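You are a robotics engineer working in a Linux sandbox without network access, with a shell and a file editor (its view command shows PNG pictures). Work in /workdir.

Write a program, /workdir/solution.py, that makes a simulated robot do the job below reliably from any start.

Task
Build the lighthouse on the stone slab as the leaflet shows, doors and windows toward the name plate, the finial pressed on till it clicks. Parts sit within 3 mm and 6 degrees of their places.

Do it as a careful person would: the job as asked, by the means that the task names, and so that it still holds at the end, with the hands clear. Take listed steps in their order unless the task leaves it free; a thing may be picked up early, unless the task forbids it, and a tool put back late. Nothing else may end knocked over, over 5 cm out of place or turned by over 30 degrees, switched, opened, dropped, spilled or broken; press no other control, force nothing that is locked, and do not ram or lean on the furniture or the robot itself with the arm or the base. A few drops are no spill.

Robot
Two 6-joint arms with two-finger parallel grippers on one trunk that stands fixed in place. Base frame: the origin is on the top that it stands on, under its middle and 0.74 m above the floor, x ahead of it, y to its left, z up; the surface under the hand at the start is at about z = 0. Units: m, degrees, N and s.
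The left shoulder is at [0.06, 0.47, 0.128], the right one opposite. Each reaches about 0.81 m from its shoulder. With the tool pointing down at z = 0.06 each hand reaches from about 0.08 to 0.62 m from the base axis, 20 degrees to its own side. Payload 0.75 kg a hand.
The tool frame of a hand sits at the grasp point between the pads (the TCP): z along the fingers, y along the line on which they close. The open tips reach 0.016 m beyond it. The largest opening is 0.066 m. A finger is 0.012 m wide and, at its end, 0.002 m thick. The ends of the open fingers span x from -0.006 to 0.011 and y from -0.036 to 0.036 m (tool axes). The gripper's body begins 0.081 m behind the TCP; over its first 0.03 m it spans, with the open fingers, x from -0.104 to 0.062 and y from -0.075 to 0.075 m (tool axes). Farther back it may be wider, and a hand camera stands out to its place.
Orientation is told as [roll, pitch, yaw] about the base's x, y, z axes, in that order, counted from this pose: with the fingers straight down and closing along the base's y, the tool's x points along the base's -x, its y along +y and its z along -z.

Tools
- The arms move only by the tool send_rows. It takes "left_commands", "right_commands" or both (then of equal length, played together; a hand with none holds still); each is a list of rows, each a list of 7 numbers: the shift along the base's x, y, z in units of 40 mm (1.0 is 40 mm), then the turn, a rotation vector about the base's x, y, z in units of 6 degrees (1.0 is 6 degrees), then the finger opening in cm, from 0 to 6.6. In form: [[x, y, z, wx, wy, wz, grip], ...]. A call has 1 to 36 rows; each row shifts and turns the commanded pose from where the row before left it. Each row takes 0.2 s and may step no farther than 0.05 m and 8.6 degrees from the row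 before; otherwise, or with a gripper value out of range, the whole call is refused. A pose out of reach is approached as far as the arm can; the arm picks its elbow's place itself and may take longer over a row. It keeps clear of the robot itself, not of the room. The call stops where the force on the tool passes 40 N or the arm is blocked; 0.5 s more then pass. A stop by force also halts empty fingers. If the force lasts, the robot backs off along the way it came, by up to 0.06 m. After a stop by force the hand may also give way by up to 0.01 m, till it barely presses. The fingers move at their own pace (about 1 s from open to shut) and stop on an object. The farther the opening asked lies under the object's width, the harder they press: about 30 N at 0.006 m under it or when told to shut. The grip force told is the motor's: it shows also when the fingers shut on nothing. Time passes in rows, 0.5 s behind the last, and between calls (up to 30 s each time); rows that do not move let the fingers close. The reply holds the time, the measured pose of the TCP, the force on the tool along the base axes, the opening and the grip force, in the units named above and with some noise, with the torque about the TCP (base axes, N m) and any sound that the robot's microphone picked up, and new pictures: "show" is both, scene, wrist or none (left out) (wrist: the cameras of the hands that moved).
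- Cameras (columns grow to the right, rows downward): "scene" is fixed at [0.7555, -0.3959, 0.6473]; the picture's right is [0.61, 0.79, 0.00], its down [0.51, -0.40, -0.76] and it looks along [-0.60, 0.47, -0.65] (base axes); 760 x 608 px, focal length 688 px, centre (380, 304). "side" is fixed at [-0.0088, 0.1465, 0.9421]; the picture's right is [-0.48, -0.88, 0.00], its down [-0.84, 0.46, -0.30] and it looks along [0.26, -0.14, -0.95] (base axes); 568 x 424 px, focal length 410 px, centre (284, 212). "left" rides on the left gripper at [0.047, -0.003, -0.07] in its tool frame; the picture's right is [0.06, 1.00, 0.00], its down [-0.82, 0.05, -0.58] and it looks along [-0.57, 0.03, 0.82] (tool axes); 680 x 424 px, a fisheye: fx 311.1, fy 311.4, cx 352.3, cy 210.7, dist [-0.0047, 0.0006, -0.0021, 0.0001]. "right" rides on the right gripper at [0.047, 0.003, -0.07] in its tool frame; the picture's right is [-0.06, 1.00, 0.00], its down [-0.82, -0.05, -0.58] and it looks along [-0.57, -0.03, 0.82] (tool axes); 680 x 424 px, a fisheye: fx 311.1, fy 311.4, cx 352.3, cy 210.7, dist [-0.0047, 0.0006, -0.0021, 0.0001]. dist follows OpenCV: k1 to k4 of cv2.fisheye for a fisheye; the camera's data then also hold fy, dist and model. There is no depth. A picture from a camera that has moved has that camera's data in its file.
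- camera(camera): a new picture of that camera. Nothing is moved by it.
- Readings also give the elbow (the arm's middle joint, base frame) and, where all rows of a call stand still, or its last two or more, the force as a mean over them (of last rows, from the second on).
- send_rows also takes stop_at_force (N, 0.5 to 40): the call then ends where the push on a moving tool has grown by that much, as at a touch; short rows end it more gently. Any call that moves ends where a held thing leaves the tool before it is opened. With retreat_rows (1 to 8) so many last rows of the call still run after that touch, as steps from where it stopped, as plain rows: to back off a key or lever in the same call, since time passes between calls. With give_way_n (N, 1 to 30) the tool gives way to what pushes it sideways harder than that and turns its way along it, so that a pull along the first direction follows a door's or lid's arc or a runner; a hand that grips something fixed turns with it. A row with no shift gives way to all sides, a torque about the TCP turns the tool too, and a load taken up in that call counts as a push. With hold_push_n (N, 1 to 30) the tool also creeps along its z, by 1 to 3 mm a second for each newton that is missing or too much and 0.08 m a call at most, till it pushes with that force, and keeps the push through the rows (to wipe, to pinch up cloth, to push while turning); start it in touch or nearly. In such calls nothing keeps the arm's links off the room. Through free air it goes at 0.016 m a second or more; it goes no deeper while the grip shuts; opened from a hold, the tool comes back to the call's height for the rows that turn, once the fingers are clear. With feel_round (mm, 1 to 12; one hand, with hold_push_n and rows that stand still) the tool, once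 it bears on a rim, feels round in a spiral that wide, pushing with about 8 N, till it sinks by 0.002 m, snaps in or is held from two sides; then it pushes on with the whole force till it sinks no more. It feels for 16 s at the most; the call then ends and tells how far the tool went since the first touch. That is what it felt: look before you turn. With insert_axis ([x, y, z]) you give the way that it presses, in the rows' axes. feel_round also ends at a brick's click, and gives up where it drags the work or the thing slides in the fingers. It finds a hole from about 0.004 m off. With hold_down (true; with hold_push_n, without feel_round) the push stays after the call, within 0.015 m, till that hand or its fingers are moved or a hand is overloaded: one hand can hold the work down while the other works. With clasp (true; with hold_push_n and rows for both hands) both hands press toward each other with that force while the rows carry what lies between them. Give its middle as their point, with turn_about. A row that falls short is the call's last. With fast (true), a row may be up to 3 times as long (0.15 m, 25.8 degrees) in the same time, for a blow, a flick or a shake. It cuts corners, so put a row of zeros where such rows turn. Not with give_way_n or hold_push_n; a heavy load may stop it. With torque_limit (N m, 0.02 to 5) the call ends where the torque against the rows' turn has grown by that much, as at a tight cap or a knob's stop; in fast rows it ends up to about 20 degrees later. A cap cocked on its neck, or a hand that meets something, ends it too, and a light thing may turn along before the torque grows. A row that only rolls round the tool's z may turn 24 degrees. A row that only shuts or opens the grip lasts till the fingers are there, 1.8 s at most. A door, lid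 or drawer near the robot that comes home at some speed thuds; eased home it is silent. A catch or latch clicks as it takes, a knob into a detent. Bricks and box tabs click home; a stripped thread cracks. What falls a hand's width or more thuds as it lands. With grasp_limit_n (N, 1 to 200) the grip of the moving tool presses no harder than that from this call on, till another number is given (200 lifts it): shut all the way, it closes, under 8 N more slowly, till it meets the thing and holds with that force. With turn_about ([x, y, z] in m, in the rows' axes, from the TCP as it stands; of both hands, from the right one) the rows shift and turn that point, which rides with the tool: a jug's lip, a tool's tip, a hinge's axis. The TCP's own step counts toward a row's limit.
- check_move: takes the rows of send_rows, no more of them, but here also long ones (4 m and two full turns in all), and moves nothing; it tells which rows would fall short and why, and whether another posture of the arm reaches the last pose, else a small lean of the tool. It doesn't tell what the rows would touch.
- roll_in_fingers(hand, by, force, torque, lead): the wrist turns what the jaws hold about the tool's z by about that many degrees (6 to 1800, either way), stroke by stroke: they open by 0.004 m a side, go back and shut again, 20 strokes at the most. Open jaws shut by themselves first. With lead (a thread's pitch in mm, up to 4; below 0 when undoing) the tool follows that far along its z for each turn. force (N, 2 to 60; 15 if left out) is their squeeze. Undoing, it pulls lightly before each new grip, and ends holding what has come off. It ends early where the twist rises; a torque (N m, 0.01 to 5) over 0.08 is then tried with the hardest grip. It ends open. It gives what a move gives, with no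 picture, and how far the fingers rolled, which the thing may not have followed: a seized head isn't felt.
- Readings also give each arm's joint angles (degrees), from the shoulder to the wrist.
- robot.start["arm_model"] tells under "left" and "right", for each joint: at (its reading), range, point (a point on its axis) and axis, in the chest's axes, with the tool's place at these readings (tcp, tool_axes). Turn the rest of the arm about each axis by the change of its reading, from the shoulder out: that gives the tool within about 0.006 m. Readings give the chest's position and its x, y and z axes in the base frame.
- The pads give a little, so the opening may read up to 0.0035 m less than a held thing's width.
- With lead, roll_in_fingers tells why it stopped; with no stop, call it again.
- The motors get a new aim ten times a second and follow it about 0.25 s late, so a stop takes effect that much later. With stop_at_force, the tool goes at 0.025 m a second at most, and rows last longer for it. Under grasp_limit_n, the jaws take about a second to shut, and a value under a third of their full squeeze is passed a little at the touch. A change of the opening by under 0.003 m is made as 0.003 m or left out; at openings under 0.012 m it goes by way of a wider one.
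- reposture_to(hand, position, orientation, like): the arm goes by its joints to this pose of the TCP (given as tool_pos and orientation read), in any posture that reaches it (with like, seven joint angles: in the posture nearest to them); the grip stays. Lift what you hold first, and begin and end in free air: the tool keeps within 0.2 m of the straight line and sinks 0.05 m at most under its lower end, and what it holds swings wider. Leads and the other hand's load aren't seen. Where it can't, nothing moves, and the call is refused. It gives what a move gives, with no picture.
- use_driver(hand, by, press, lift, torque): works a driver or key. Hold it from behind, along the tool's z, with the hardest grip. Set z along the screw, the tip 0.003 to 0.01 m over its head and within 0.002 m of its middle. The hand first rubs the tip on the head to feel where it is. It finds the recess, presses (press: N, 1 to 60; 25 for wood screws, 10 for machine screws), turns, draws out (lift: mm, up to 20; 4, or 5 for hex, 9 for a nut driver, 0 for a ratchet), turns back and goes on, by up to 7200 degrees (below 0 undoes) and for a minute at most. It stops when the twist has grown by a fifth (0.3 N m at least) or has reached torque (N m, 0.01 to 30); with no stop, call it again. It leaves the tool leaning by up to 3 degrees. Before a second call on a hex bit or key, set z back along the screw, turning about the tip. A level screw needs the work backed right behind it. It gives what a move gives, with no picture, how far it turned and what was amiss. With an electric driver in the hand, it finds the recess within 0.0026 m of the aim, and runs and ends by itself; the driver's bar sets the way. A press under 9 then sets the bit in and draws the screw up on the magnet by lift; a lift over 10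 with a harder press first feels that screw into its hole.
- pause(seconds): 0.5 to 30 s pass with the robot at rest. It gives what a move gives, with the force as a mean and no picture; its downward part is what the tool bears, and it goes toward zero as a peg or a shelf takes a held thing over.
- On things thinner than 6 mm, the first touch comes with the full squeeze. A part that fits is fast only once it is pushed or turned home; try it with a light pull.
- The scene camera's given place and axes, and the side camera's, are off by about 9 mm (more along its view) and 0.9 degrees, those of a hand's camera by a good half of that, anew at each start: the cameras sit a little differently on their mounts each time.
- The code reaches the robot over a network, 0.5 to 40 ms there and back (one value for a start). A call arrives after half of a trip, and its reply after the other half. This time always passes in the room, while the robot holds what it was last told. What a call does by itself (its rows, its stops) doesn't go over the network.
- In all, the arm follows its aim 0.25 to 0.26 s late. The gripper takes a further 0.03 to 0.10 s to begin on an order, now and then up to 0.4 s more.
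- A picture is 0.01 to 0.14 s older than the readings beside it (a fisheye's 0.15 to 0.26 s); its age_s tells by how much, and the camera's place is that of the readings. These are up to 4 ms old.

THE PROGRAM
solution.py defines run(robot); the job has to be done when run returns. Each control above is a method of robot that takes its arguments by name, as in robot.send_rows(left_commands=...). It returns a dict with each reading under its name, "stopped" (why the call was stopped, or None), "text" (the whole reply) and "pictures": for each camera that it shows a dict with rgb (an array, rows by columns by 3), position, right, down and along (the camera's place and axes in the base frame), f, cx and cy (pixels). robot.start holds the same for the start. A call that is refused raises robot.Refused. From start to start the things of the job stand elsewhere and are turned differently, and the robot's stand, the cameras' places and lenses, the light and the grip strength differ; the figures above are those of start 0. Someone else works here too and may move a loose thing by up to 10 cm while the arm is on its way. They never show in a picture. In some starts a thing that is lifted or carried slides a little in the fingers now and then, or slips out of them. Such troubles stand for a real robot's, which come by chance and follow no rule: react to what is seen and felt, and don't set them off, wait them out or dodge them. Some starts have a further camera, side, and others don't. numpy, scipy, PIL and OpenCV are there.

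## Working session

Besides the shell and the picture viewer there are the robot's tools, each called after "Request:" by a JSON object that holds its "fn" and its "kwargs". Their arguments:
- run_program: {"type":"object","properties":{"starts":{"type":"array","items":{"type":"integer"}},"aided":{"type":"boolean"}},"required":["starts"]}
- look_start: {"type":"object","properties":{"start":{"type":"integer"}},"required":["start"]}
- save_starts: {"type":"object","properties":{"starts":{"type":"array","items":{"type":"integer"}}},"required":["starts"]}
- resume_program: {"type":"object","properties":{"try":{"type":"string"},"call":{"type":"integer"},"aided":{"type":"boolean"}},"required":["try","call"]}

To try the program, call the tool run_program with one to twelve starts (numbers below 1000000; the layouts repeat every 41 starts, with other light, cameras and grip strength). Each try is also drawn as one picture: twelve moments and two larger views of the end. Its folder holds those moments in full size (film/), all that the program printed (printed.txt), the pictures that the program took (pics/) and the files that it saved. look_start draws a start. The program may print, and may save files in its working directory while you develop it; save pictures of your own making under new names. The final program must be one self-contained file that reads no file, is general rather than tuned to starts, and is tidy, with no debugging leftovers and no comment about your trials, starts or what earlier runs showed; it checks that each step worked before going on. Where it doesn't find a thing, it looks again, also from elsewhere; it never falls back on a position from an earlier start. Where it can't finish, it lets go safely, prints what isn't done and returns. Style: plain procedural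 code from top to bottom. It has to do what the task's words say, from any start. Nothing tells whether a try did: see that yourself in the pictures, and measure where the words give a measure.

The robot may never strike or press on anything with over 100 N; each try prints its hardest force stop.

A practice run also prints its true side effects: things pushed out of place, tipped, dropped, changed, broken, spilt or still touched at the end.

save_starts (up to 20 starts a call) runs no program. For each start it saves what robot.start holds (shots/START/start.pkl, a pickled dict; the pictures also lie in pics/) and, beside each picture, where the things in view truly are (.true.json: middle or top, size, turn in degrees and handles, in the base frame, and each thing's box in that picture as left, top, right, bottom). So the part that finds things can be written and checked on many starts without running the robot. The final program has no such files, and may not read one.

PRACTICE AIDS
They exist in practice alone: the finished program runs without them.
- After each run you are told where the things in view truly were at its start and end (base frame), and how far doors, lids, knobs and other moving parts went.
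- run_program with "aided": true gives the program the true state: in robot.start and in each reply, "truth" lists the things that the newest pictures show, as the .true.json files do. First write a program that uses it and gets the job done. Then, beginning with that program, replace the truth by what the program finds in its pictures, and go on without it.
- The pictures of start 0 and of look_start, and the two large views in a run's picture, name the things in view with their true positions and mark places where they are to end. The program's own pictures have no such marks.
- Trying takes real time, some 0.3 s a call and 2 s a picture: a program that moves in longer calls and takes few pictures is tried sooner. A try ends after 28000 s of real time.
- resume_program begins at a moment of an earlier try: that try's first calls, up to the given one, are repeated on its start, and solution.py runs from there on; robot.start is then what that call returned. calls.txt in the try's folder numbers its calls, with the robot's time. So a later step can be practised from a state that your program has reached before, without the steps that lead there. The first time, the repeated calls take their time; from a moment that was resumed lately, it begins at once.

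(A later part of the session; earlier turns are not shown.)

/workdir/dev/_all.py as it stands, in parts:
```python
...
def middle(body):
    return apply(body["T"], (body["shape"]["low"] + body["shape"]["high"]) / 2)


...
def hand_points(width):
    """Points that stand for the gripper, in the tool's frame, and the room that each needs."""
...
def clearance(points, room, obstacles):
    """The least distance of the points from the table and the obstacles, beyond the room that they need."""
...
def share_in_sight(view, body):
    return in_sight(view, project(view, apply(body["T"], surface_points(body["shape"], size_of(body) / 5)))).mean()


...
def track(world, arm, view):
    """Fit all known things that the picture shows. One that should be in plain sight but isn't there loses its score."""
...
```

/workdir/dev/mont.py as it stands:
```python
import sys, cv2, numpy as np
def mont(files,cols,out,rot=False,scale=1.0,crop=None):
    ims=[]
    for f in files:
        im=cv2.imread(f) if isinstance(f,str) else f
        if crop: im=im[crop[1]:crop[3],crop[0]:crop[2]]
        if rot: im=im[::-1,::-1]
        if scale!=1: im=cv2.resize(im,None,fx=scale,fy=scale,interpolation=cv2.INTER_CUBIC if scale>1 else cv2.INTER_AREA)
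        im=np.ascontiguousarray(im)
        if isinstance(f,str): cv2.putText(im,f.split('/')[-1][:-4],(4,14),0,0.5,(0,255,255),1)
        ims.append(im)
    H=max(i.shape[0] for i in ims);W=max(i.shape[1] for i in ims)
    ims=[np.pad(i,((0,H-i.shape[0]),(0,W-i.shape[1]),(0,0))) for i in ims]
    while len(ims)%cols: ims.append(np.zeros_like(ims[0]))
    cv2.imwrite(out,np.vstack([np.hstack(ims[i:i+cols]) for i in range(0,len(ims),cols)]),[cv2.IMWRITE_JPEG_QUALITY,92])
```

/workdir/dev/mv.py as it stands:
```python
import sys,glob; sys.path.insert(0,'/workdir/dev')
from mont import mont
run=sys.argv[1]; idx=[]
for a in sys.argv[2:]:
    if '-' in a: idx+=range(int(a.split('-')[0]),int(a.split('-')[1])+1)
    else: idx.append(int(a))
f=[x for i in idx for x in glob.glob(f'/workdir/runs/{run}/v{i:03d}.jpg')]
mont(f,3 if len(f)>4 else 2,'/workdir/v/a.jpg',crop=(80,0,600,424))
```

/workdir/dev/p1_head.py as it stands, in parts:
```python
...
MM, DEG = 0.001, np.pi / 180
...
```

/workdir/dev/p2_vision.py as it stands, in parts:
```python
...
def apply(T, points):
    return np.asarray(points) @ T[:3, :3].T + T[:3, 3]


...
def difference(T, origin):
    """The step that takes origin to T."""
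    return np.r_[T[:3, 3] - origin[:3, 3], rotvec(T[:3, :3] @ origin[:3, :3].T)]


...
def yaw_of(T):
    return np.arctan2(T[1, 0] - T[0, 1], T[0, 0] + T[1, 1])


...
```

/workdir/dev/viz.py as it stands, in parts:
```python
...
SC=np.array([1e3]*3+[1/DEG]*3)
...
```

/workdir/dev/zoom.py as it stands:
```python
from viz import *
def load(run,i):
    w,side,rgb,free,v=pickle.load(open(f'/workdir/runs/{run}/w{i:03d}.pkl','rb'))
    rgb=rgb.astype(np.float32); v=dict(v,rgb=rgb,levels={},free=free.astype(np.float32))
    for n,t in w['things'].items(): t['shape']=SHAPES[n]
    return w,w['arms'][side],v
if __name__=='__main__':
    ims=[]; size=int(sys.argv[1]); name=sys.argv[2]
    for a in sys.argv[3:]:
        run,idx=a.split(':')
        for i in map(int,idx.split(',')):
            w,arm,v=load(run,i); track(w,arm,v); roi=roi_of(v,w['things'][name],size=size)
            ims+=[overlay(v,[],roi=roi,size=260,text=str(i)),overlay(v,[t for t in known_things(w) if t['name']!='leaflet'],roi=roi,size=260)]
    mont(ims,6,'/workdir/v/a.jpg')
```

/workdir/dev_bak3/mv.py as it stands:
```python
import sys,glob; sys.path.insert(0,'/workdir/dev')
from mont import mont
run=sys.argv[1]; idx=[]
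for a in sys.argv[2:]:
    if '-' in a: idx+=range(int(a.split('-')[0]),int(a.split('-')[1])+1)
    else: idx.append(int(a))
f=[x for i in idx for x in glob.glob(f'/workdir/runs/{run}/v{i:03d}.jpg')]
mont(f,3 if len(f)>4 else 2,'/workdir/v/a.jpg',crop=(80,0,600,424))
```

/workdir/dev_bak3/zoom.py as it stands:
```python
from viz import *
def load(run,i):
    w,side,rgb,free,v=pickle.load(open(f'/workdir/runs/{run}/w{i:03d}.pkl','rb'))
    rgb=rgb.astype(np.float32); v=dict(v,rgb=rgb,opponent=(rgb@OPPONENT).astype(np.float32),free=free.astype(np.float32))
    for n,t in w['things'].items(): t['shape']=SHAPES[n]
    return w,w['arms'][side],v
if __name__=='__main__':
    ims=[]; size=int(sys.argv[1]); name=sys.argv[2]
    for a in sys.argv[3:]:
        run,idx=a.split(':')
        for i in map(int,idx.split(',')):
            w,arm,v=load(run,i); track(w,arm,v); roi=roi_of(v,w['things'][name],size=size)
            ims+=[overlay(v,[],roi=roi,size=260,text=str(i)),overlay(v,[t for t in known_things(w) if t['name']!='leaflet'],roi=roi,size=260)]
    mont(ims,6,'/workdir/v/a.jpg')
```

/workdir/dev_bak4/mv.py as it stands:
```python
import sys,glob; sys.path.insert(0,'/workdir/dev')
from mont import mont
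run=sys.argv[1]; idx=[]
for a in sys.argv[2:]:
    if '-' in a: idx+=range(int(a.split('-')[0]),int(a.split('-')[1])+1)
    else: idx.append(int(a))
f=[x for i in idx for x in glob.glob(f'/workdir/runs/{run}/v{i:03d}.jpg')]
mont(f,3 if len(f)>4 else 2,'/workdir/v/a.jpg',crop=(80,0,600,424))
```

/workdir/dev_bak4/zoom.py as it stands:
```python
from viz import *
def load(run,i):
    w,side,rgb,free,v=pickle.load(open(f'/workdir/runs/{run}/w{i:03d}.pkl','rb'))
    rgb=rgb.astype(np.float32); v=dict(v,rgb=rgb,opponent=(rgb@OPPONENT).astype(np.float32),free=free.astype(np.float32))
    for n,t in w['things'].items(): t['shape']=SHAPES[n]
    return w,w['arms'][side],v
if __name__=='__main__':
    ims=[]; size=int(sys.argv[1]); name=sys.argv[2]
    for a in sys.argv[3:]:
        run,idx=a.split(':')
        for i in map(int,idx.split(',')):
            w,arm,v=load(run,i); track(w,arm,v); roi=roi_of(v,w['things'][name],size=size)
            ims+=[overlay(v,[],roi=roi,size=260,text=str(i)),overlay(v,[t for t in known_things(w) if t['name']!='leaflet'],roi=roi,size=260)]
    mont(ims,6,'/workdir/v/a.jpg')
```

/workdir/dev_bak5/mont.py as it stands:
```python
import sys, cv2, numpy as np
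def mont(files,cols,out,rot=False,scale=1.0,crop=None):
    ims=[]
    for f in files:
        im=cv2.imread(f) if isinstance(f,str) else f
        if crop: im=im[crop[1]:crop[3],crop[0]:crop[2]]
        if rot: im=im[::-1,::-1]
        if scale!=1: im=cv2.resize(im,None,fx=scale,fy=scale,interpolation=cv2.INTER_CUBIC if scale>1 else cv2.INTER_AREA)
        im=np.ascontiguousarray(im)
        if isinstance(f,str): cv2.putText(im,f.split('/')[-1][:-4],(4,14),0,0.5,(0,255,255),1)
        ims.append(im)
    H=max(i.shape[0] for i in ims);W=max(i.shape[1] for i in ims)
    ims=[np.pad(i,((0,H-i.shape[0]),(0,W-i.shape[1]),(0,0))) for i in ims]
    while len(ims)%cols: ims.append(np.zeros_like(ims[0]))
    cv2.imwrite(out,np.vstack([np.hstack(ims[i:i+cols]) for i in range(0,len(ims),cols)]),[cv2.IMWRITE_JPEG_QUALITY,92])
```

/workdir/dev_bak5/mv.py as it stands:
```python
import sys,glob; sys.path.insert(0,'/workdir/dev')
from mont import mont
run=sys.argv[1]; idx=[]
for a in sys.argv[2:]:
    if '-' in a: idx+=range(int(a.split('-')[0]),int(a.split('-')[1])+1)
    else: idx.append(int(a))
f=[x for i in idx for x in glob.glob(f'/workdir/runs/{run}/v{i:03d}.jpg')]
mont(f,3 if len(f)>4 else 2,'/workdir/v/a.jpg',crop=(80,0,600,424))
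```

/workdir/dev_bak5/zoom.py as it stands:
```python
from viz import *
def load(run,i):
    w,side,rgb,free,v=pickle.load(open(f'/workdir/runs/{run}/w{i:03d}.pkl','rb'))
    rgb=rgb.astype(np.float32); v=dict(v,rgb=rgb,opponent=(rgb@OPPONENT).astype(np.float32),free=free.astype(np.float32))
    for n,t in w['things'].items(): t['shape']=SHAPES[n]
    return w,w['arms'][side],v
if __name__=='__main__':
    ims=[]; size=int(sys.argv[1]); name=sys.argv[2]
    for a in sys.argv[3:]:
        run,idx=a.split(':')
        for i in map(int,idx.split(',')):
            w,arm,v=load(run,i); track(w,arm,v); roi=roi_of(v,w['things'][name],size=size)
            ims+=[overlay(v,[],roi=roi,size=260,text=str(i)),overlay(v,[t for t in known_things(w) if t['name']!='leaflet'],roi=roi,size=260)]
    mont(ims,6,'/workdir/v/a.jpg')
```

View /workdir/v/a.jpg

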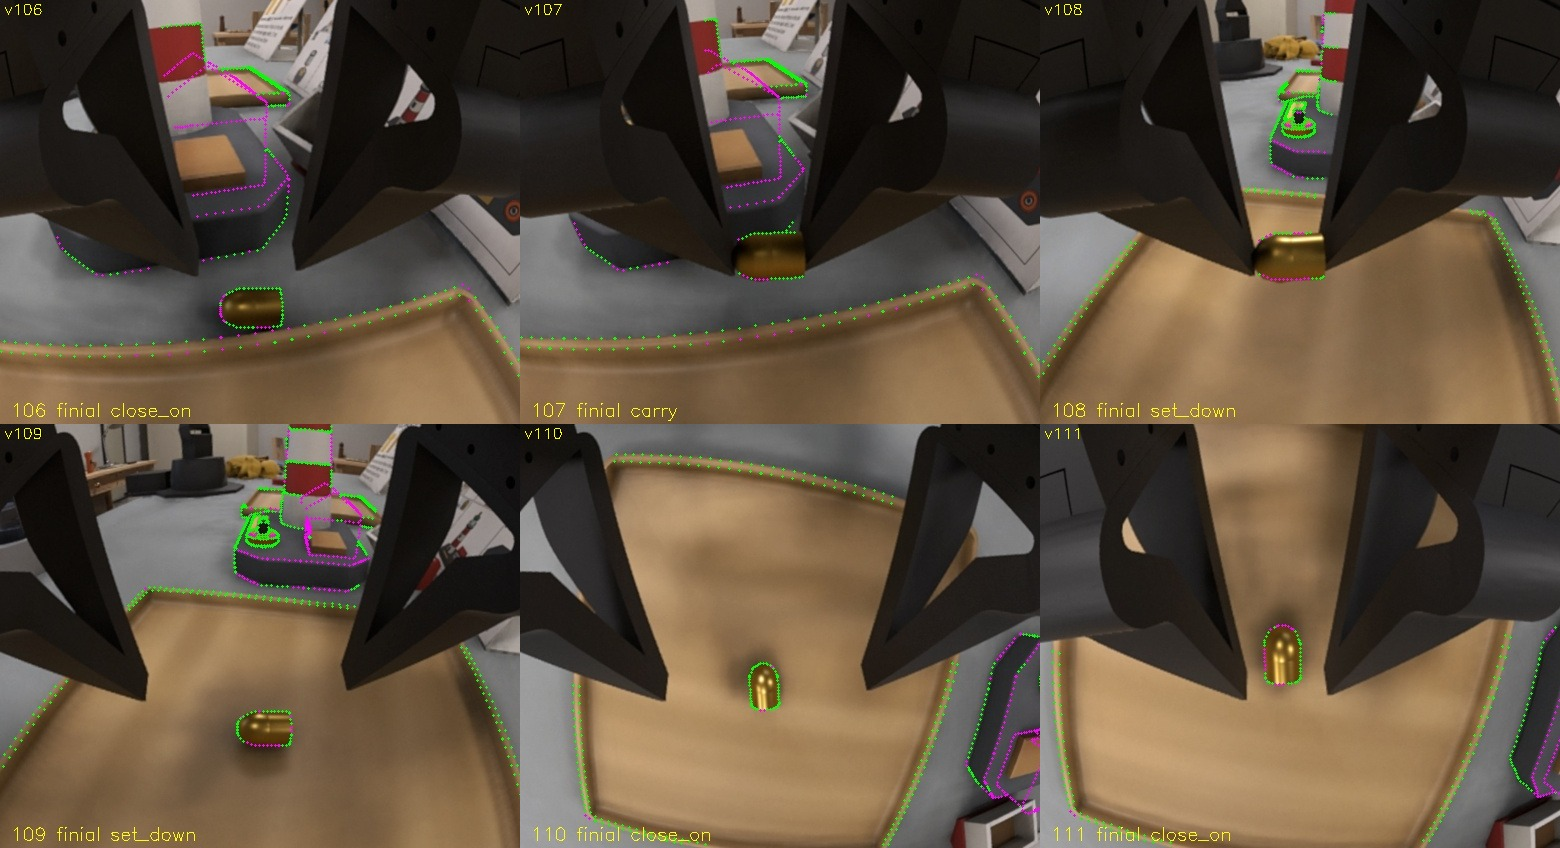

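```bash
cd /workdir/dev; export OMP_NUM_THREADS=1; python3 - <<'E'
from zoom import *
for i in list(range(14,106)):
    w,arm,v=load('023_start39',i); c=w['things']['cottage']; r=w['things']['roof']
    if max(share_in_sight(v,c),share_in_sight(v,r))>.15:
        track(w,arm,v); print(i,arm['side'][0],f"{c['support']:.2f}/{c['edges']} {r['support']:.2f}/{r['edges']}",end=' | ')
E
echo; grep -n '!!' ../runs/023_start39/log.txt | head; python3 mv.py 023_start39 99 104 105 106
```

```text
14 r 0.53/393 0.00/0 | 15 r 0.57/385 0.00/0 | 16 r 0.47/56 0.66/142 | 17 r 0.00/0 0.61/206 | 18 r 0.42/24 0.59/188 | 19 r 0.53/228 0.53/154 | 20 r 0.49/248 0.42/154 | 21 r 0.49/181 0.60/154 | 22 r 0.57/147 0.60/162 | 26 r 0.41/118 0.59/54 | 27 r 0.46/67 0.42/74 | 28 r 0.49/62 0.39/78 | 29 r 0.49/73 0.39/68 | 30 r 0.58/67 0.41/75 | 31 r 0.50/60 0.42/78 | 32 r 0.52/65 0.41/69 | 33 r 0.59/64 0.43/72 | 34 r 0.57/59 0.42/76 | 35 r 0.50/84 0.36/70 | 36 r 0.59/99 0.42/66 | 37 r 0.45/74 0.52/82 | 38 r 0.48/115 0.50/123 | 39 l 0.61/35 0.70/52 | 40 l 0.56/32 0.66/34 | 41 l 0.60/33 0.66/35 | 42 l 0.00/0 0.58/23 | 43 l 0.00/0 0.60/86 | 44 l 0.61/10 0.53/92 | 45 l 0.01/15 0.03/127 | 46 l 0.02/29 0.01/55 | 47 l 0.00/43 0.01/8 | 50 l 0.03/137 0.02/178 | 51 l 0.03/148 0.03/156 | 52 l 0.02/151 0.01/116 | 53 l 0.04/128 0.02/140 | 58 l 0.00/0 0.04/55 | 59 l 0.00/11 0.03/76 | 60 l 0.00/0 0.02/65 | 64 l 0.00/0 0.00/44 | 65 l 0.00/0 0.01/59 | 66 l 0.00/9 0.02/67 | 67 l 0.00/8 0.02/60 | 68 r 0.00/30 0.01/56 | 69 r 0.01/34 0.02/63 | 70 r 0.07/27 0.00/57 | 75 l 0.01/65 0.01/77 | 76 r 0.01/103 0.03/97 | 77 r 0.01/61 0.00/18 | 91 r 0.07/18 0.01/24 | 101 l 0.00/0 0.00/0 | 102 l 0.00/0 0.00/0 | 103 l 0.00/0 0.00/0 | 104 l 0.00/0 0.00/0 | 105 r 0.17/97 0.01/137 | 
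760:    !! c 898 ['heard: snap']
```

View /workdir/v/a.jpg

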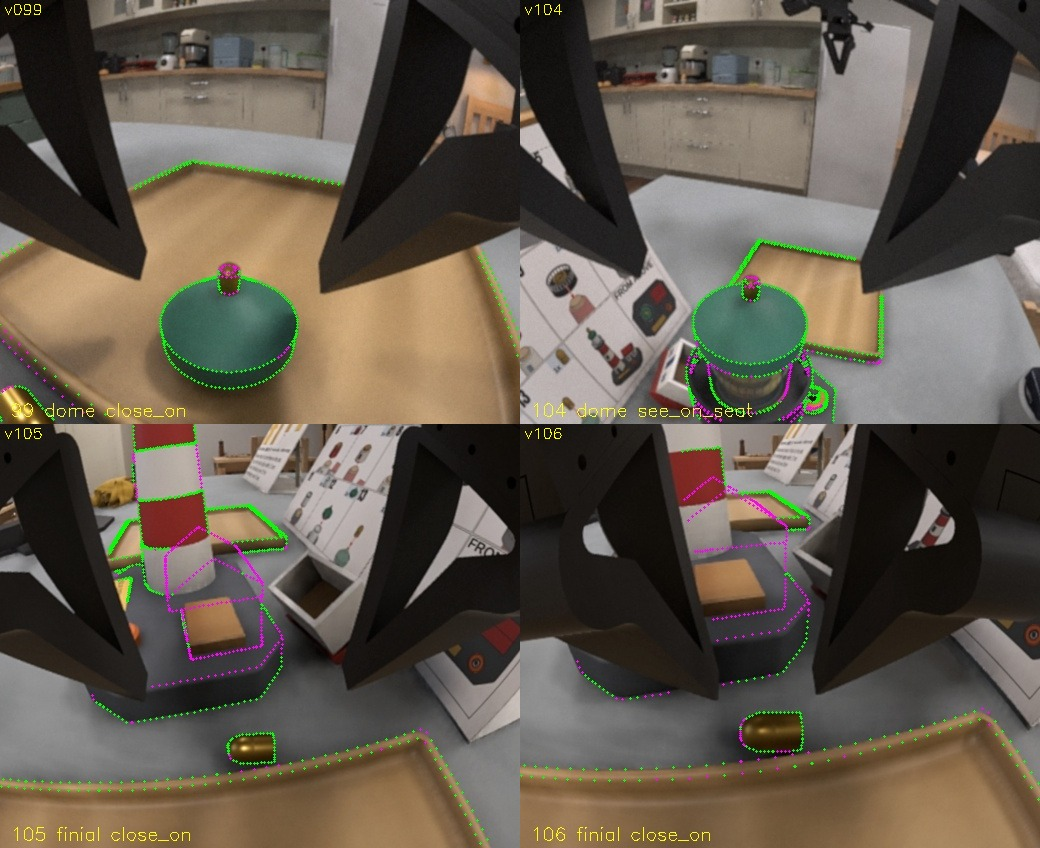

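```bash
cd /workdir; awk '/V42 /{p=1} /V47 /{p=0} p' runs/023_start39/log.txt | cut -c1-200; python3 dev/mv.py 023_start39 42-45; grep -n 'PLAN door' runs/023_start39/log.txt
```

```text
  V42 l t446 c302 hand[ 1.  -0.8 -0.4 -0.2 -0.1 -0.1] part[ 1.1 -0.7 -0.2 -0.4 -0.1 -0.1] 0.33/286 base 0.59/137 REL[ 0.4  0.6 36.5 -0.3  0.9 -1. ] err[-2.  -0.6 -0.1] tilt1 yaw-1  1.5s
      s [ -0.3  -0.4 -17.7   0.2  -0.7   0.8] -> [ -0.7   0.5 -16.3   0.1  -0.5   1. ] F [ 1.8 -0.8  2.9] 
      s [ 0.2 -0.7 -4.4  0.1 -0.3 -0. ] -> [ 0.2 -0.  -4.3 -0.  -0.1 -0.1] F [ 1.1 -0.7  2.3] 
      s [ 0.  -0.7 -0.2  0.1 -0.2  0.1] -> [-0.4 -0.5 -2.4  0.2  0.1  0.1] F [0.6 0.5 1.3] 
  V43 l t451 c307 hand[ 0.5  0.3  0.1  0.   0.1 -0. ] part[ 0.5  0.3  0.   0.2  0.  -0. ] 0.39/285 base 0.53/95 REL[-0.1  0.9 13.4  0.2  0.4 -0.1] err[-1.5 -1.5 -0.1] tilt1 yaw-1  1.6s
      s [ 0.  -0.5 -1.5  0.   0.   0. ] -> [ 0.3 -0.3 -1.5 -0.1  0.  -0.1] F [ 0.7 -0.8  2.2] 
      s [-0.1 -0.4 -1.5  0.   0.   0. ] -> [ 0.1 -1.2 -1.  -0.  -0.   0.1] F [ 0.6 -0.4  2.1] 
      s [-0.2  0.4 -1.5  0.   0.   0. ] -> [-0.1  0.  -0.6 -0.1 -0.1 -0.1] F [ 1.4 -0.6  2.2] 
      s [-0.1  0.3 -1.5  0.   0.   0. ] -> [-0.6  0.5 -1.2  0.   0.1 -0.1] F [1.3 0.2 1.1] 
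      s [ 0.2  0.  -1.5  0.   0.   0. ] -> [ 0.2 -0.6 -0.8 -0.  -0.1 -0.1] F [1.4 0.3 2.9] 
      s [ 0.1  0.4 -0.4  0.   0.   0. ] -> [-0.4  0.2 -0.5  0.   0.  -0.1] F [ 1.6 -0.4  2.8] 
      s [ 0.3  0.3 -0.4  0.   0.   0. ] -> [-0.2  0.6 -0.7 -0.   0.  -0. ] F [ 1.  -1.   2.4] 
      s [ 0.5 -0.1 -1.5  0.   0.   0. ] -> [ 0.2  0.1 -2.3 -0.  -0.1 -0.1] F [ 0.5 -0.6  2.8] 
      s [ 0.2 -0.1 -2.5  0.   0.   0. ] -> [-0.  -0.2 -2.4  0.   0.1  0. ] F [ 0.4 -0.6  2.8] 
      s [ 0.2 -0.  -2.5  0.   0.   0. ] -> [ 0.8 -0.4 -2.3 -0.  -0.1  0.1] F [ 1.1 -0.3  2.9] 
  V44 l t461 c319 hand[ 0.  -0.1 -0.   0.1  0.  -0. ] part[ 0.  -0.  -0.1  0.3 -0.  -0. ] 0.41/285 base 0.53/92 REL[ 0.2 -0.5  0.1  0.3  0.3 -0.4] err[-1.3 -0.8  0.6] tilt0 yaw-1  1.6s
  fit_in door drum => True w54.3 q[-41.  27.  98. -42.  45.  83.] 5.0s
  V45 l t466 c324 hand[ 0.   0.1  0.  -0.   0.   0. ] part[ 0.1 -0.1 -0.1  0.   0.  -1.1] 0.48/387 base 0.54/183 REL[ 0.1 -0.3 -0.1  0.   0.  -5.6] err[-1.2 -0.5  0.4] tilt0 yaw-7  1.6s
  see_on_seat door drum => None w64.5 q[-40.  23.  97. -38.  51.  79.] 2.4s
  carry door drum => True  12.9s
  travel door drum => True w64.5 q[-71.  19.  92.  13.  66. -78.] 0.1s
  V46 l t478 c328 hand[ 0.4  0.4  0.5  0.2  0.1 -0.1] part[-0.8 -0.9 -0.  -0.  -0.   5.8] 0.62/274 base 0.48/235 REL[-0.3 -0.6 -0.1  0.  -0.   0.5] err[-1.9 -1.4  0.4] tilt0 yaw-1  1.5s
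  look_at door drum => None  1.7s
PLAN wide red drum left 6.0 pick 30 place 30 w53 open63 to [323.3 103.7  60.6]
  travel wide red drum => True w64.5 q[-63.  -4. 128.  35.  50. -90.] 0.0s
246:PLAN door drum left 6.0 pick 30 place 30 w59 open66 to [320.1 104.4  24.6]
```

View /workdir/v/a.jpg

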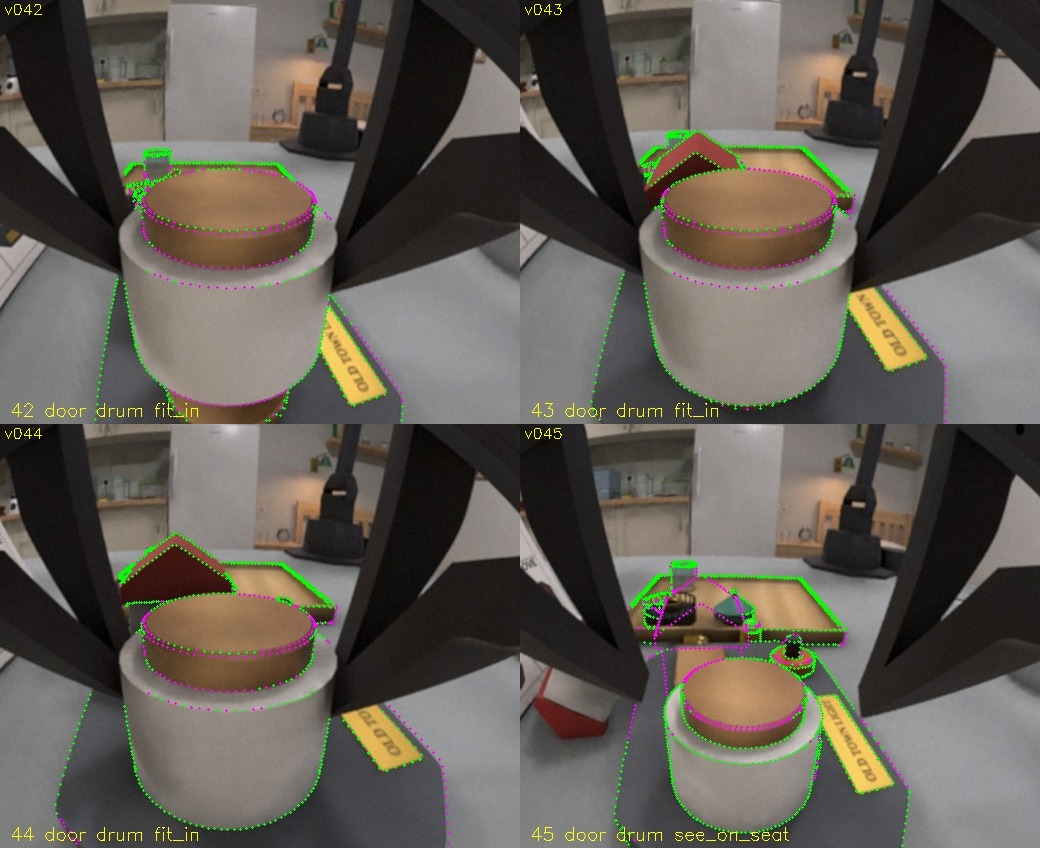

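```bash
cd /workdir; ls runs/023_start39 | grep -v '^[vw][0-9]'; sed -n 318,326p runs/023_start39/calls.txt | cut -c1-330; cd dev; python3 - <<'E'
from zoom import *
for i in (44,45):
    w,arm,v=load('023_start39',i); T=w['things']
    for s,a in w['arms'].items():
        pts,room=hand_points(.066); P=apply(a['T'],pts); c=middle(T['roof'])
        print(i,s,a['T'][:3,3]*1e3,'nearest hand point to roof middle',np.linalg.norm(P-c,axis=1).min()*1e3,'clear',clearance(P+[0,0,0],0*room,[T['roof'],T['cottage']])*1e3)
    print({n:(middle(T[n])*1e3).round() for n in('slab','cottage','door drum','leaflet')},yaw_of(T['slab']['T'])/DEG)
E
```

```text
calls.txt
film.png
log.txt
printed.txt
solution.py
318 460.6 s send_rows
319 460.6 s camera
320 463.4 s send_rows
321 464.5 s send_rows
322 465.4 s send_rows
323 466.2 s send_rows
324 466.2 s camera
325 476.4 s send_rows
326 477.3 s send_rows
44 left [324.3 106.   57.7] nearest hand point to roof middle 70.05657871489716 clear 35.32533752882945
44 right [ 344.2 -423.3  327.3] nearest hand point to roof middle 480.6890162020983 clear 40.0
{'slab': array([319.,  67.,  23.]), 'cottage': array([345.,  24.,  41.]), 'door drum': array([324., 104.,  47.]), 'leaflet': array([574., 126., 132.])} -84.90989927754366
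45 left [324.7 122.5  88.5] nearest hand point to roof middle 85.21230057188825 clear 40.0
45 right [ 344.2 -423.3  327.3] nearest hand point to roof middle 480.8020137532991 clear 40.0
{'slab': array([319.,  67.,  23.]), 'cottage': array([345.,  24.,  41.]), 'door drum': array([324., 105.,  46.]), 'leaflet': array([574., 126., 132.])} -84.92067344075726
```

View /workdir/runs/023_start39/film.png

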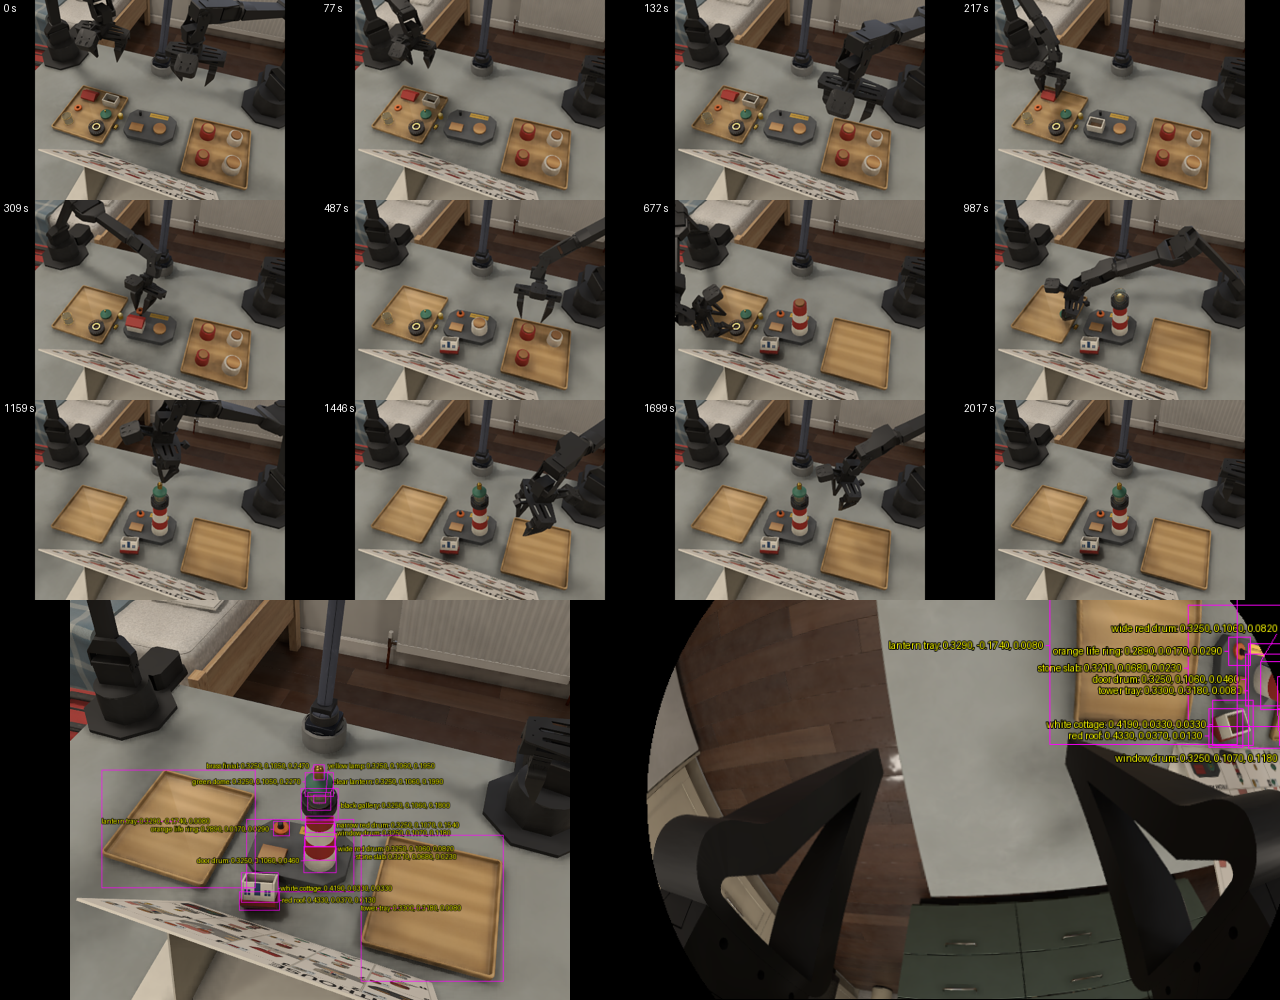

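```bash
cd /workdir; grep -n 'PLAN\|LOST\|adopt' runs/023_start7/log.txt | sed 's/hand\[[^]]*\]//' | cut -c1-170 | sed -n 16,70p;  awk '/V5[4-9] /{p=1} /V66 /{p=0} p' runs/023_start7/log.txt | grep -v '^      s\|travel' | sed 's/hand\[[^]]*\]//'| cut -c1-200
```

```text
104:PLAN roof right 5.8 pick 30 place 30 w60 open66 to [379.7  24.2  48.3]
154:PLAN life ring right 5.7 pick 30 place 30 w29 open39 to [322.7  19.1  24.2]
199:PLAN door drum left 6.0 pick 30 place 30 w58 open66 to [361.8 106.7  24.4]
212:  V36 l t434 c246  part[-0.3  0.6  0.3  0.7 -0.3 -0.1] 0.35/299 base 0.65/223 err[-4.2  3.3  0.6] tilt1 yaw-1 ['LOST gallery'] 1.9s
240:PLAN wide red drum left 6.0 pick 30 place 30 w53 open63 to [360.3 105.9  60.6]
277:PLAN window drum left 6.0 pick 30 place 30 w50 open60 to [360.1 105.5  96.7]
312:PLAN narrow red drum left 6.0 pick 30 place 30 w45 open55 to [361.  104.6 132.6]
352:PLAN gallery right 5.7 pick 40 place 40 w56 open66 to [361.5 105.1 168.7]
367:  V67 r t711 c442  part[-0.3  0.5  1.2  0.9 -0.   0. ] 0.35/589 base 0.07/139 REL[ 1.1 -0.8 11.5 -1.   0.9 -0. ] err[ 0.2  4.4 -0.6] tilt1 ['LOST window drum', 'LOST 
388:PLAN window drum left 5.5 pick 30 place 30 w50 open60 to [361.3 105.7  96.2]
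400:  V73 l t791 c484  part[ 0.6  0.2  0.6 -0.4 -0.4 -0. ] 0.21/73 base 0.22/173 REL[-0.5  2.7 27.3  0.8  0.5 -0.6] err[-0.1  1.3 -2.5] tilt8 yaw0 ['LOST narrow red drum'
402:  V74 l t795 c487  part[ 0.  -0.   0.   0.1 -0.   0. ] 0.06/93 base 0.29/177 REL[-1.4  3.1 32.   0.6  1.7 -0.3] err[ 0.   0.7 -2.8] tilt8 yaw-0 ['LOST window drum'] 1
425:PLAN gallery right 5.7 pick 40 place 40 w56 open66 to [359.  106.9 168.9]
458:PLAN lamp right 5.5 pick 40 place 40 w18 open28 to [360.7 107.4 181.6]
501:PLAN lantern right 5.6 pick 50 place 50 w36 open46 to [361.9 107.2 181.6]
546:PLAN dome left 5.8 pick 30 place 30 w42 open52 to [363.  107.3 210.1]
632:    adopt finial 0.00>0.35 [333.6 -54.5   7. ] up0.0 err[3.6 2.5 0. ] tilt88
636:PLAN finial left 5.3 pick 15 place 15 w21 open26 to [319.1 305.9  12. ]
638:    adopt finial 0.35>0.35 [333.8 -54.6   6.9] up-0.0 err[ 3.8  2.4 -0.1] tilt88
668:PLAN finial left 5.0 pick -40 place 48 w14 open24 to [361.4 107.1 237.2]
  V54 l t587 c363  part[ 0.  -0.1 -0.  -0.5  0.4 -0.1] 0.29/292 base 0.55/108 REL[ 0.3 -0.3  0.1 -0.1 -0.   0. ] err[-0.1  2.6  0.7] tilt0 yaw1  1.6s
  fit_in window drum => True w46.9 q[ -64.   43.   58.   31.   90. -111.] 4.5s
  V55 l t593 c368  part[ 0.3 -0.1 -0.2 -0.   0.1  0.3] 0.38/346 base 0.57/81 REL[ 0.3 -0.3 -0.1 -0.   0.1 -0.4] err[-0.2  2.6  0.4] tilt0 yaw1  1.0s
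  see_on_seat window drum => None w66.0 q[ -66.   43.   50.   31.   97. -108.] 1.5s
  carry window drum => True  11.8s
PLAN narrow red drum left 6.0 pick 30 place 30 w45 open55 to [361.  104.6 132.6]
  V56 l t606 c372  part[-0.2 -0.3  0.1 -0.  -0.   0. ] 0.37/260 base 0.00/0 err[-3.   3.1  0.1] tilt0  1.3s
  V57 l t613 c379  part[-0.  -0.1  0.  -0.  -0.   0.2] 0.21/292 base 0.00/0 err[-3.   3.1  0.1] tilt0  1.4s
  close_on narrow red drum => True  2.9s
  V58 l t620 c386  part[-0.3 -0.1  0.8 -0.5  0.6  0. ] 0.34/277 base 0.00/0 err[-3.4  3.   0.4] tilt2  1.6s
  V59 l t629 c389  part[ 0.2  0.1  0.9 -0.2 -0.5  0.1] 0.24/275 base 0.45/175 REL[ 0.8  3.4 32.8  0.1 -0.5  0. ] err[-1.3  2.9  1.3] tilt1  1.2s
  V60 l t635 c396  part[-0.  -0.2 -0.1  0.  -0.   0. ] 0.25/275 base 0.26/142 REL[-0.6  0.3 12.8  0.1 -0.5 -0. ] err[-0.8  2.7  0.3] tilt1  1.1s
  V61 l t645 c409  part[-0.5 -0.1 -0.1  0.   1.7 -0. ] 0.29/275 base 0.35/150 REL[ 0.3 -0.3  0.2 -0.2  0.8  0. ] err[-1.   2.3  0.7] tilt0  1.1s
  fit_in narrow red drum => True w42.5 q[-65.  29.  72.  35.  72. -83.] 3.8s
  V62 l t650 c414  part[-0.1 -0.  -0.   0.   0.   0. ] 0.37/309 base 0.47/109 REL[-0.  -0.1 -0.   0.   0.   0. ] err[-0.9  2.3  0.6] tilt0  0.9s
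  see_on_seat narrow red drum => None w65.6 q[-67.  29.  67.  34.  80. -80.] 1.5s
  carry narrow red drum => True  11.3s
  V63 r t670 c419  part[ 0.4  0.8 -0.   0.   0.  -0.1] 0.00/0 base 0.63/26 REL[-0.  -0.1 -0.   0.   0.  -0. ] err[-0.5  3.1  0.5] tilt0  1.2s
  look_at narrow red drum => None  1.4s
PLAN gallery right 5.7 pick 40 place 40 w56 open66 to [361.5 105.1 168.7]
  V64 r t682 c423  part[1.  0.9 0.2 0.  0.  2.6] 0.41/663 base 0.58/36 err[ 3.9  3.7 -0.5] tilt0  1.6s
  V65 r t689 c430  part[ 0.  -0.  -0.   0.   0.   0.4] 0.35/764 base 0.51/28 err[ 3.9  3.7 -0.5] tilt0  1.4s
  close_on gallery => True  3.2s
```

```bash
cd /workdir; sed -n 362,425p runs/023_start7/log.txt | grep -v '^      s\|travel' | sed 's/hand\[[^]]*\]//'| cut -c1-210; python3 dev/mv.py 023_start7 67 69-73
```

```text
  close_on gallery => True  3.2s
  V66 r t697 c438  part[ 0.2 -0.5  0.1 -0.1 -0.1 -0. ] 0.40/588 base 0.00/0 err[4.1 3.2 0.3] tilt1  2.0s
  V67 r t711 c442  part[-0.3  0.5  1.2  0.9 -0.   0. ] 0.35/589 base 0.07/139 REL[ 1.1 -0.8 11.5 -1.   0.9 -0. ] err[ 0.2  4.4 -0.6] tilt1 ['LOST window drum', 'LOST narrow red drum'] 1.5s
  fit_in gallery => False w55.4 q[63. 49. 36. -5. 60.  5.] 1.9s
  V68 r t728 c446  part[ 1.6 -0.7  0.2  0.1 -0.3  0. ] 0.43/588 base 0.11/63 err[4.8 2.2 0. ] tilt1  2.3s
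  V69 r t743 c461  part[-0.7  0.1  0.1  0.  -0.   3.6] 0.49/676 base 0.11/64 err[ 5.1  1.9 -0.6] tilt0  2.2s
  set_down gallery => None w65.3 q[  29.   12.  123.   55.   44. -102.] 5.1s
  carry gallery => True  13.7s
  V70 l t764 c466  part[ 0.1  0.5 -0.  -0.  -0.  -0.4] 0.53/241 base 0.12/184 err[ 5.3  2.4 -0.6] tilt0  1.5s
  look_at gallery => None  1.7s
PLAN window drum left 5.5 pick 30 place 30 w50 open60 to [361.3 105.7  96.2]
  V71 l t777 c470  part[-2.5 -1.2  0.1 -0.  -0.   0.1] 0.53/68 base 0.48/45 REL[ 0.1  1.1  0.  -0.1  0.  -0.2] err[ 0.2  0.9 -3.7] tilt10 yaw0  1.4s
  V72 l t783 c476  part[-0.1 -0.   0.  -0.  -0.   0. ] 0.51/69 base 0.46/43 REL[ 0.1  1.2  0.1 -0.1  0.  -0.2] err[ 0.   0.9 -3.7] tilt10 yaw1  1.3s
  close_on window drum => True  2.9s
  V73 l t791 c484  part[ 0.6  0.2  0.6 -0.4 -0.4 -0. ] 0.21/73 base 0.22/173 REL[-0.5  2.7 27.3  0.8  0.5 -0.6] err[-0.1  1.3 -2.5] tilt8 yaw0 ['LOST narrow red drum'] 1.6s
  V74 l t795 c487  part[ 0.  -0.   0.   0.1 -0.   0. ] 0.06/93 base 0.29/177 REL[-1.4  3.1 32.   0.6  1.7 -0.3] err[ 0.   0.7 -2.8] tilt8 yaw-0 ['LOST window drum'] 1.6s
  V75 l t799 c492  part[-0.2  0.1  0.3 -1.9 -1.3 -0. ] 0.35/56 base 0.28/137 REL[ 0.2 -0.3 16.2 -2.1 -1.3 -0.1] err[-0.5  2.3 -2.6] tilt9 yaw-0  1.6s
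  V76 l t809 c504  part[ 0.3  1.2  2.  -2.4 -0.8 -0.3] 0.33/70 base 0.37/113 REL[-0.2  0.1  2.3 -4.9 -2.  -0. ] err[ 0.1  4.  -0.7] tilt7 yaw1  1.5s
  fit_in window drum => True w46.9 q[-41.  26.  85. -29.  56.  78.] 4.8s
  V77 l t815 c509  part[-0.1 -0.   0.1  0.   0.  -0.1] 0.56/108 base 0.50/95 REL[-0.2 -0.1  0.   0.   0.  -0.9] err[-0.5  4.7  0.3] tilt0 yaw0  1.3s
  see_on_seat window drum => None w66.0 q[-40.  23.  82. -27.  63.  76.] 2.1s
  carry window drum => True  12.9s
  V78 l t827 c513  part[-0.7 -1.1  0.   0.  -0.   0.7] 0.53/106 base 0.59/61 REL[-0.9  0.  -0.   0.1 -0.  -0.2] err[-1.2  3.5  0.3] tilt0 yaw1  1.3s
  look_at window drum => None  1.5s
PLAN gallery right 5.7 pick 40 place 40 w56 open66 to [359.  106.9 168.9]
```

View /workdir/v/a.jpg

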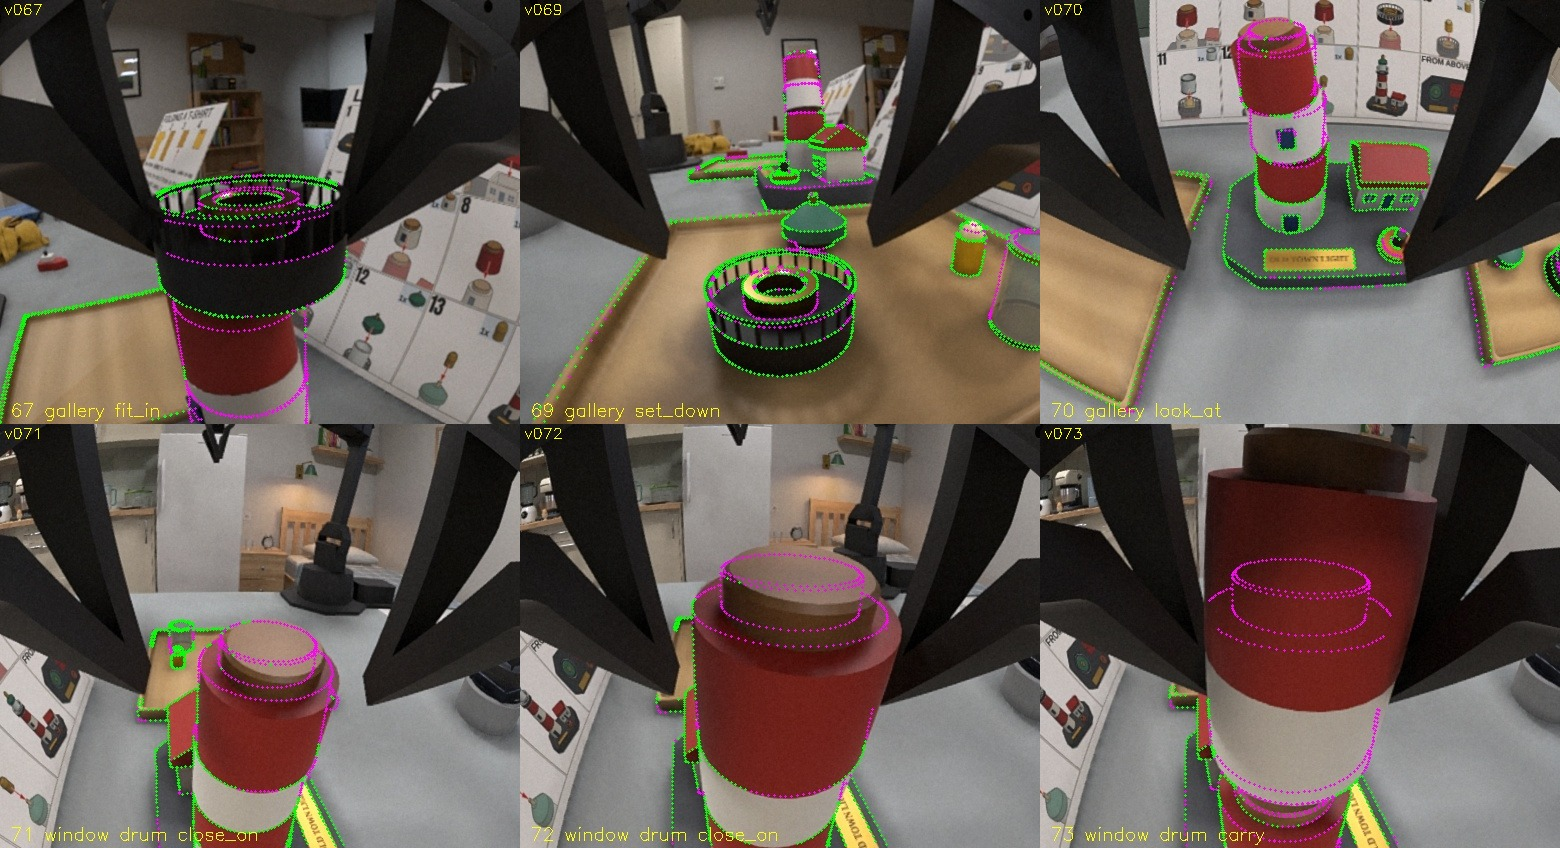

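```bash
cd /workdir; for d in runs/023*; do echo -n "$d: "; grep -A1 '^  travel' $d/log.txt | grep 'REL' | sed 's/.*V\([0-9]*\) \(.\).*REL\[ *\([^ ]*\) *\([^ ]*\) *\([^ ]*\).*/\1\2:\5/' | tr '\n' ' '; echo; done; sed -n 363,368p runs/023_start7/log.txt | cut -c1-200; sed -n 438,443p runs/023_start7/calls.txt; cd dev; python3 - <<'E'
from zoom import *
for i in (20,27,63,64,65,66,67,68,69,79,80,81,82):
    w,arm,v=load('023_start7',i); print(i,arm['side'],'tool-command',difference(arm['tool'],arm['command'])*SC,'T-tool',difference(arm['T'],arm['tool'])*SC,arm['q']/DEG,arm['force'])
E
```

```text
runs/023_start101: 12r:38. 16l:-0. 20r:38.8 37r:31.5 51r:29.9 61l:37.1 65l:-0.1 69l:33.4 76l:32.8 83l:33.3 90r:33.8 94l:0.1 98r:16.4 105r:47.2 112l:24.1 124l:32.2 131l:-0. 132l:-0. 
runs/023_start12: 12l:36.8 16r:-0. 20l:35.3 38l:34.8 55l:53.8 
runs/023_start39: 12r:38.7 19r:31.3 26r:53.1 42l:36.5 46l:-0.1 50l:33.2 57l:34. 64l:26.5 71r:25.9 75l:0.1 79r:26.4 94r:37.2 101l:27.1 113r:29.5 123l:0. 124r:0. 125l:0. 126l:-0. 127r:-0. 128l:-0. 129l:-0. 130l:-0. 131r:-0. 132l:-0. 133l:-0. 135r:-0. 136l:-0. 137r:-0. 138r:-0. 139r:-0. 140l:-0. 141l:-0. 142r:-0. 143r:-0. 144r:-0. 145r:-0. 146r:-0. 147r:-0. 148l:-0. 149l:-0. 150l:-0. 151l:-0. 152l:-0. 153l:-0. 154l:-0. 155l:-0. 156l:-0. 157l:-0. 158r:-0. 159r:-0. 160l:-0. 161l:-0. 162l:-0. 163r:-0. 164l:-0. 165l:-0. 166r:-0. 167l:-0. 168r:-0. 169r:-0. 170l:-0. 
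runs/023_start4: 12r:36.8 22l:-0.1 26r:31.1 33r:45.2 40l:39.3 44l:-0.1 48l:38.5 58l:33.4 65l:32.6 72r:30.2 76r:0.1 
runs/023_start43: 8r:36.9 15r:31.6 22r:48.5 29l:40.8 33l:-0.1 37l:35.8 44l:36.6 51l:36.4 58r:29.6 62l:0. 66r:19.9 73r:49.9 80l:27.7 87r:15.3 94l:-0. 95r:0. 
runs/023_start7: 16r:28. 23r:24.6 30r:41.5 37l:37.6 41l:-0.1 45l:32.9 52l:33.5 59l:32.8 63r:-0. 67r:11.5 71l:0. 74l:32. 78l:-0. 82r:24. 89r:26.6 96r:44.1 103l:24.5 107r:0.1 108l:0.1 109l:0.1 110r:0.1 111l:0.1 112l:0.1 113r:0.1 114l:0.1 115r:0.1 116r:0.1 117l:0.1 127l:30.9 137l:0. 138r:0. 
      s [ 0.9  0.8  1.2  0.2 -0.   0.3] -> [ 1.9  1.2  0.9  0.1 -0.1  0.1] F [-6.8 -4.1  0.1] 
  close_on gallery => True  3.2s
  V66 r t697 c438 hand[-0.2 -0.   0.  -0.   0.  -0. ] part[ 0.2 -0.5  0.1 -0.1 -0.1 -0. ] 0.40/588 base 0.00/0 err[4.1 3.2 0.3] tilt1  2.0s
  travel gallery => True w55.4 q[63. 49. 36. -5. 60.  5.] 0.3s
  V67 r t711 c442 hand[-0.3  0.3  1.2  0.5  0.1  0. ] part[-0.3  0.5  1.2  0.9 -0.   0. ] 0.35/589 base 0.07/139 REL[ 1.1 -0.8 11.5 -1.   0.9 -0. ] err[ 0.2  4.4 -0.6] tilt1 ['LOST window drum', 'LOST
  fit_in gallery => False w55.4 q[63. 49. 36. -5. 60.  5.] 1.9s
438 697.4 s camera
439 707.4 s send_rows
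440 710.2 s send_rows
441 710.9 s send_rows
442 710.9 s camera
443 720.9 s send_rows
20 right tool-command [-1.7 -3.7 -5.1 -0.9  0.1  0.2] T-tool [-10.6   3.4  -5.    2.8   2.5   1. ] [ 70.3   6.5 120.7 -41.3  52.   94.8] [ 1.9  5.  -0.4]
27 right tool-command [-4.  -2.3 -8.1 -0.9  0.6  0.5] T-tool [-8.2  5.9 -4.   3.2  1.9  0.7] [ 58.7  13.4 114.6 -41.5  50.1  92.9] [ 1.7  4.7 -0.7]
63 right tool-command [-3.2 -4.2 -5.5 -0.5  0.5  0.4] T-tool [-5.9  9.6  2.3  4.3  1.1  0.8] [58.4 26.7 71.7 -3.1 85.3 59.2] [-3.1 -6.4 -1.6]
64 right tool-command [-4.7 -3.4 -6.3 -0.8  1.1  0.6] T-tool [ 8.1  9.3  4.7  3.6 -1.3 -1.3] [  30.5   49.6   61.7   35.2   87.7 -114.1] [-5.1 -2.6  0.6]
65 right tool-command [-2.  -2.9 -3.1 -0.4  0.8  0.7] T-tool [ 6.   8.6  3.5  4.  -1.1 -1.1] [  32.9   51.7   60.9   35.3   85.4 -115.4] [-1.1 -0.2  2.6]
66 right tool-command [ -3.9  -4.1 -19.5  -1.4   2.4   0.5] T-tool [ 5.8  8.9  3.4  4.1 -1.  -1.2] [  32.9   52.7   58.9   35.3   87.6 -113.6] [ 1.7  1.  -4.3]
67 right tool-command [  1.8  -0.7 -24.3  -1.9   1.    0.5] T-tool [-4.   7.4  5.7  3.5  0.5  1.9] [62.9 48.8 36.1 -4.8 60.   4.8] [ 6.8 12.4  2.9]
68 right tool-command [-1.4 -0.4  0.3  0.1  0.4  1.1] T-tool [ 8.6  1.2  3.   2.2 -1.6 -2.2] [ 31.3  11.2 120.2  53.1  44.1 -99.1] [ 0.5 -0.1  3.3]
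69 right tool-command [-6.1 -2.4 -8.6 -0.7  1.5  1. ] T-tool [10.3 -0.1  2.6  1.8 -2.  -2.2] [  29.2   11.6  123.    54.7   43.7 -102.3] [ 0.5  1.  -5.1]
79 right tool-command [-1.8 -2.  -0.  -0.1  0.5  0.6] T-tool [10.7  0.2  3.1  2.  -1.9 -2. ] [  27.3   10.7  121.5   52.4   48.1 -104.3] [2.8 0.3 0.9]
80 right tool-command [-2.1 -1.9  0.5  0.1  0.5  0.5] T-tool [10.9 -1.7  2.9  1.5 -1.8 -2. ] [  31.3   15.4  121.4   58.3   41.8 -107.7] [ 1.  -0.5  3.4]
81 right tool-command [-5.2 -4.3 -8.2 -0.9  1.6  0.9] T-tool [10.5 -0.3  2.8  1.8 -1.8 -1.9] [  31.3   14.   120.9   55.4   44.  -104.1] [ 1.4  0.  -5.1]
82 right tool-command [ -1.7  -1.7 -11.5  -0.8   0.6   1. ] T-tool [-4.5  5.8  7.3  3.9  0.6  2.3] [63.6 48.4 34.9 -5.6 61.6  5.6] [-4.6 -9.7 -3.6]
```

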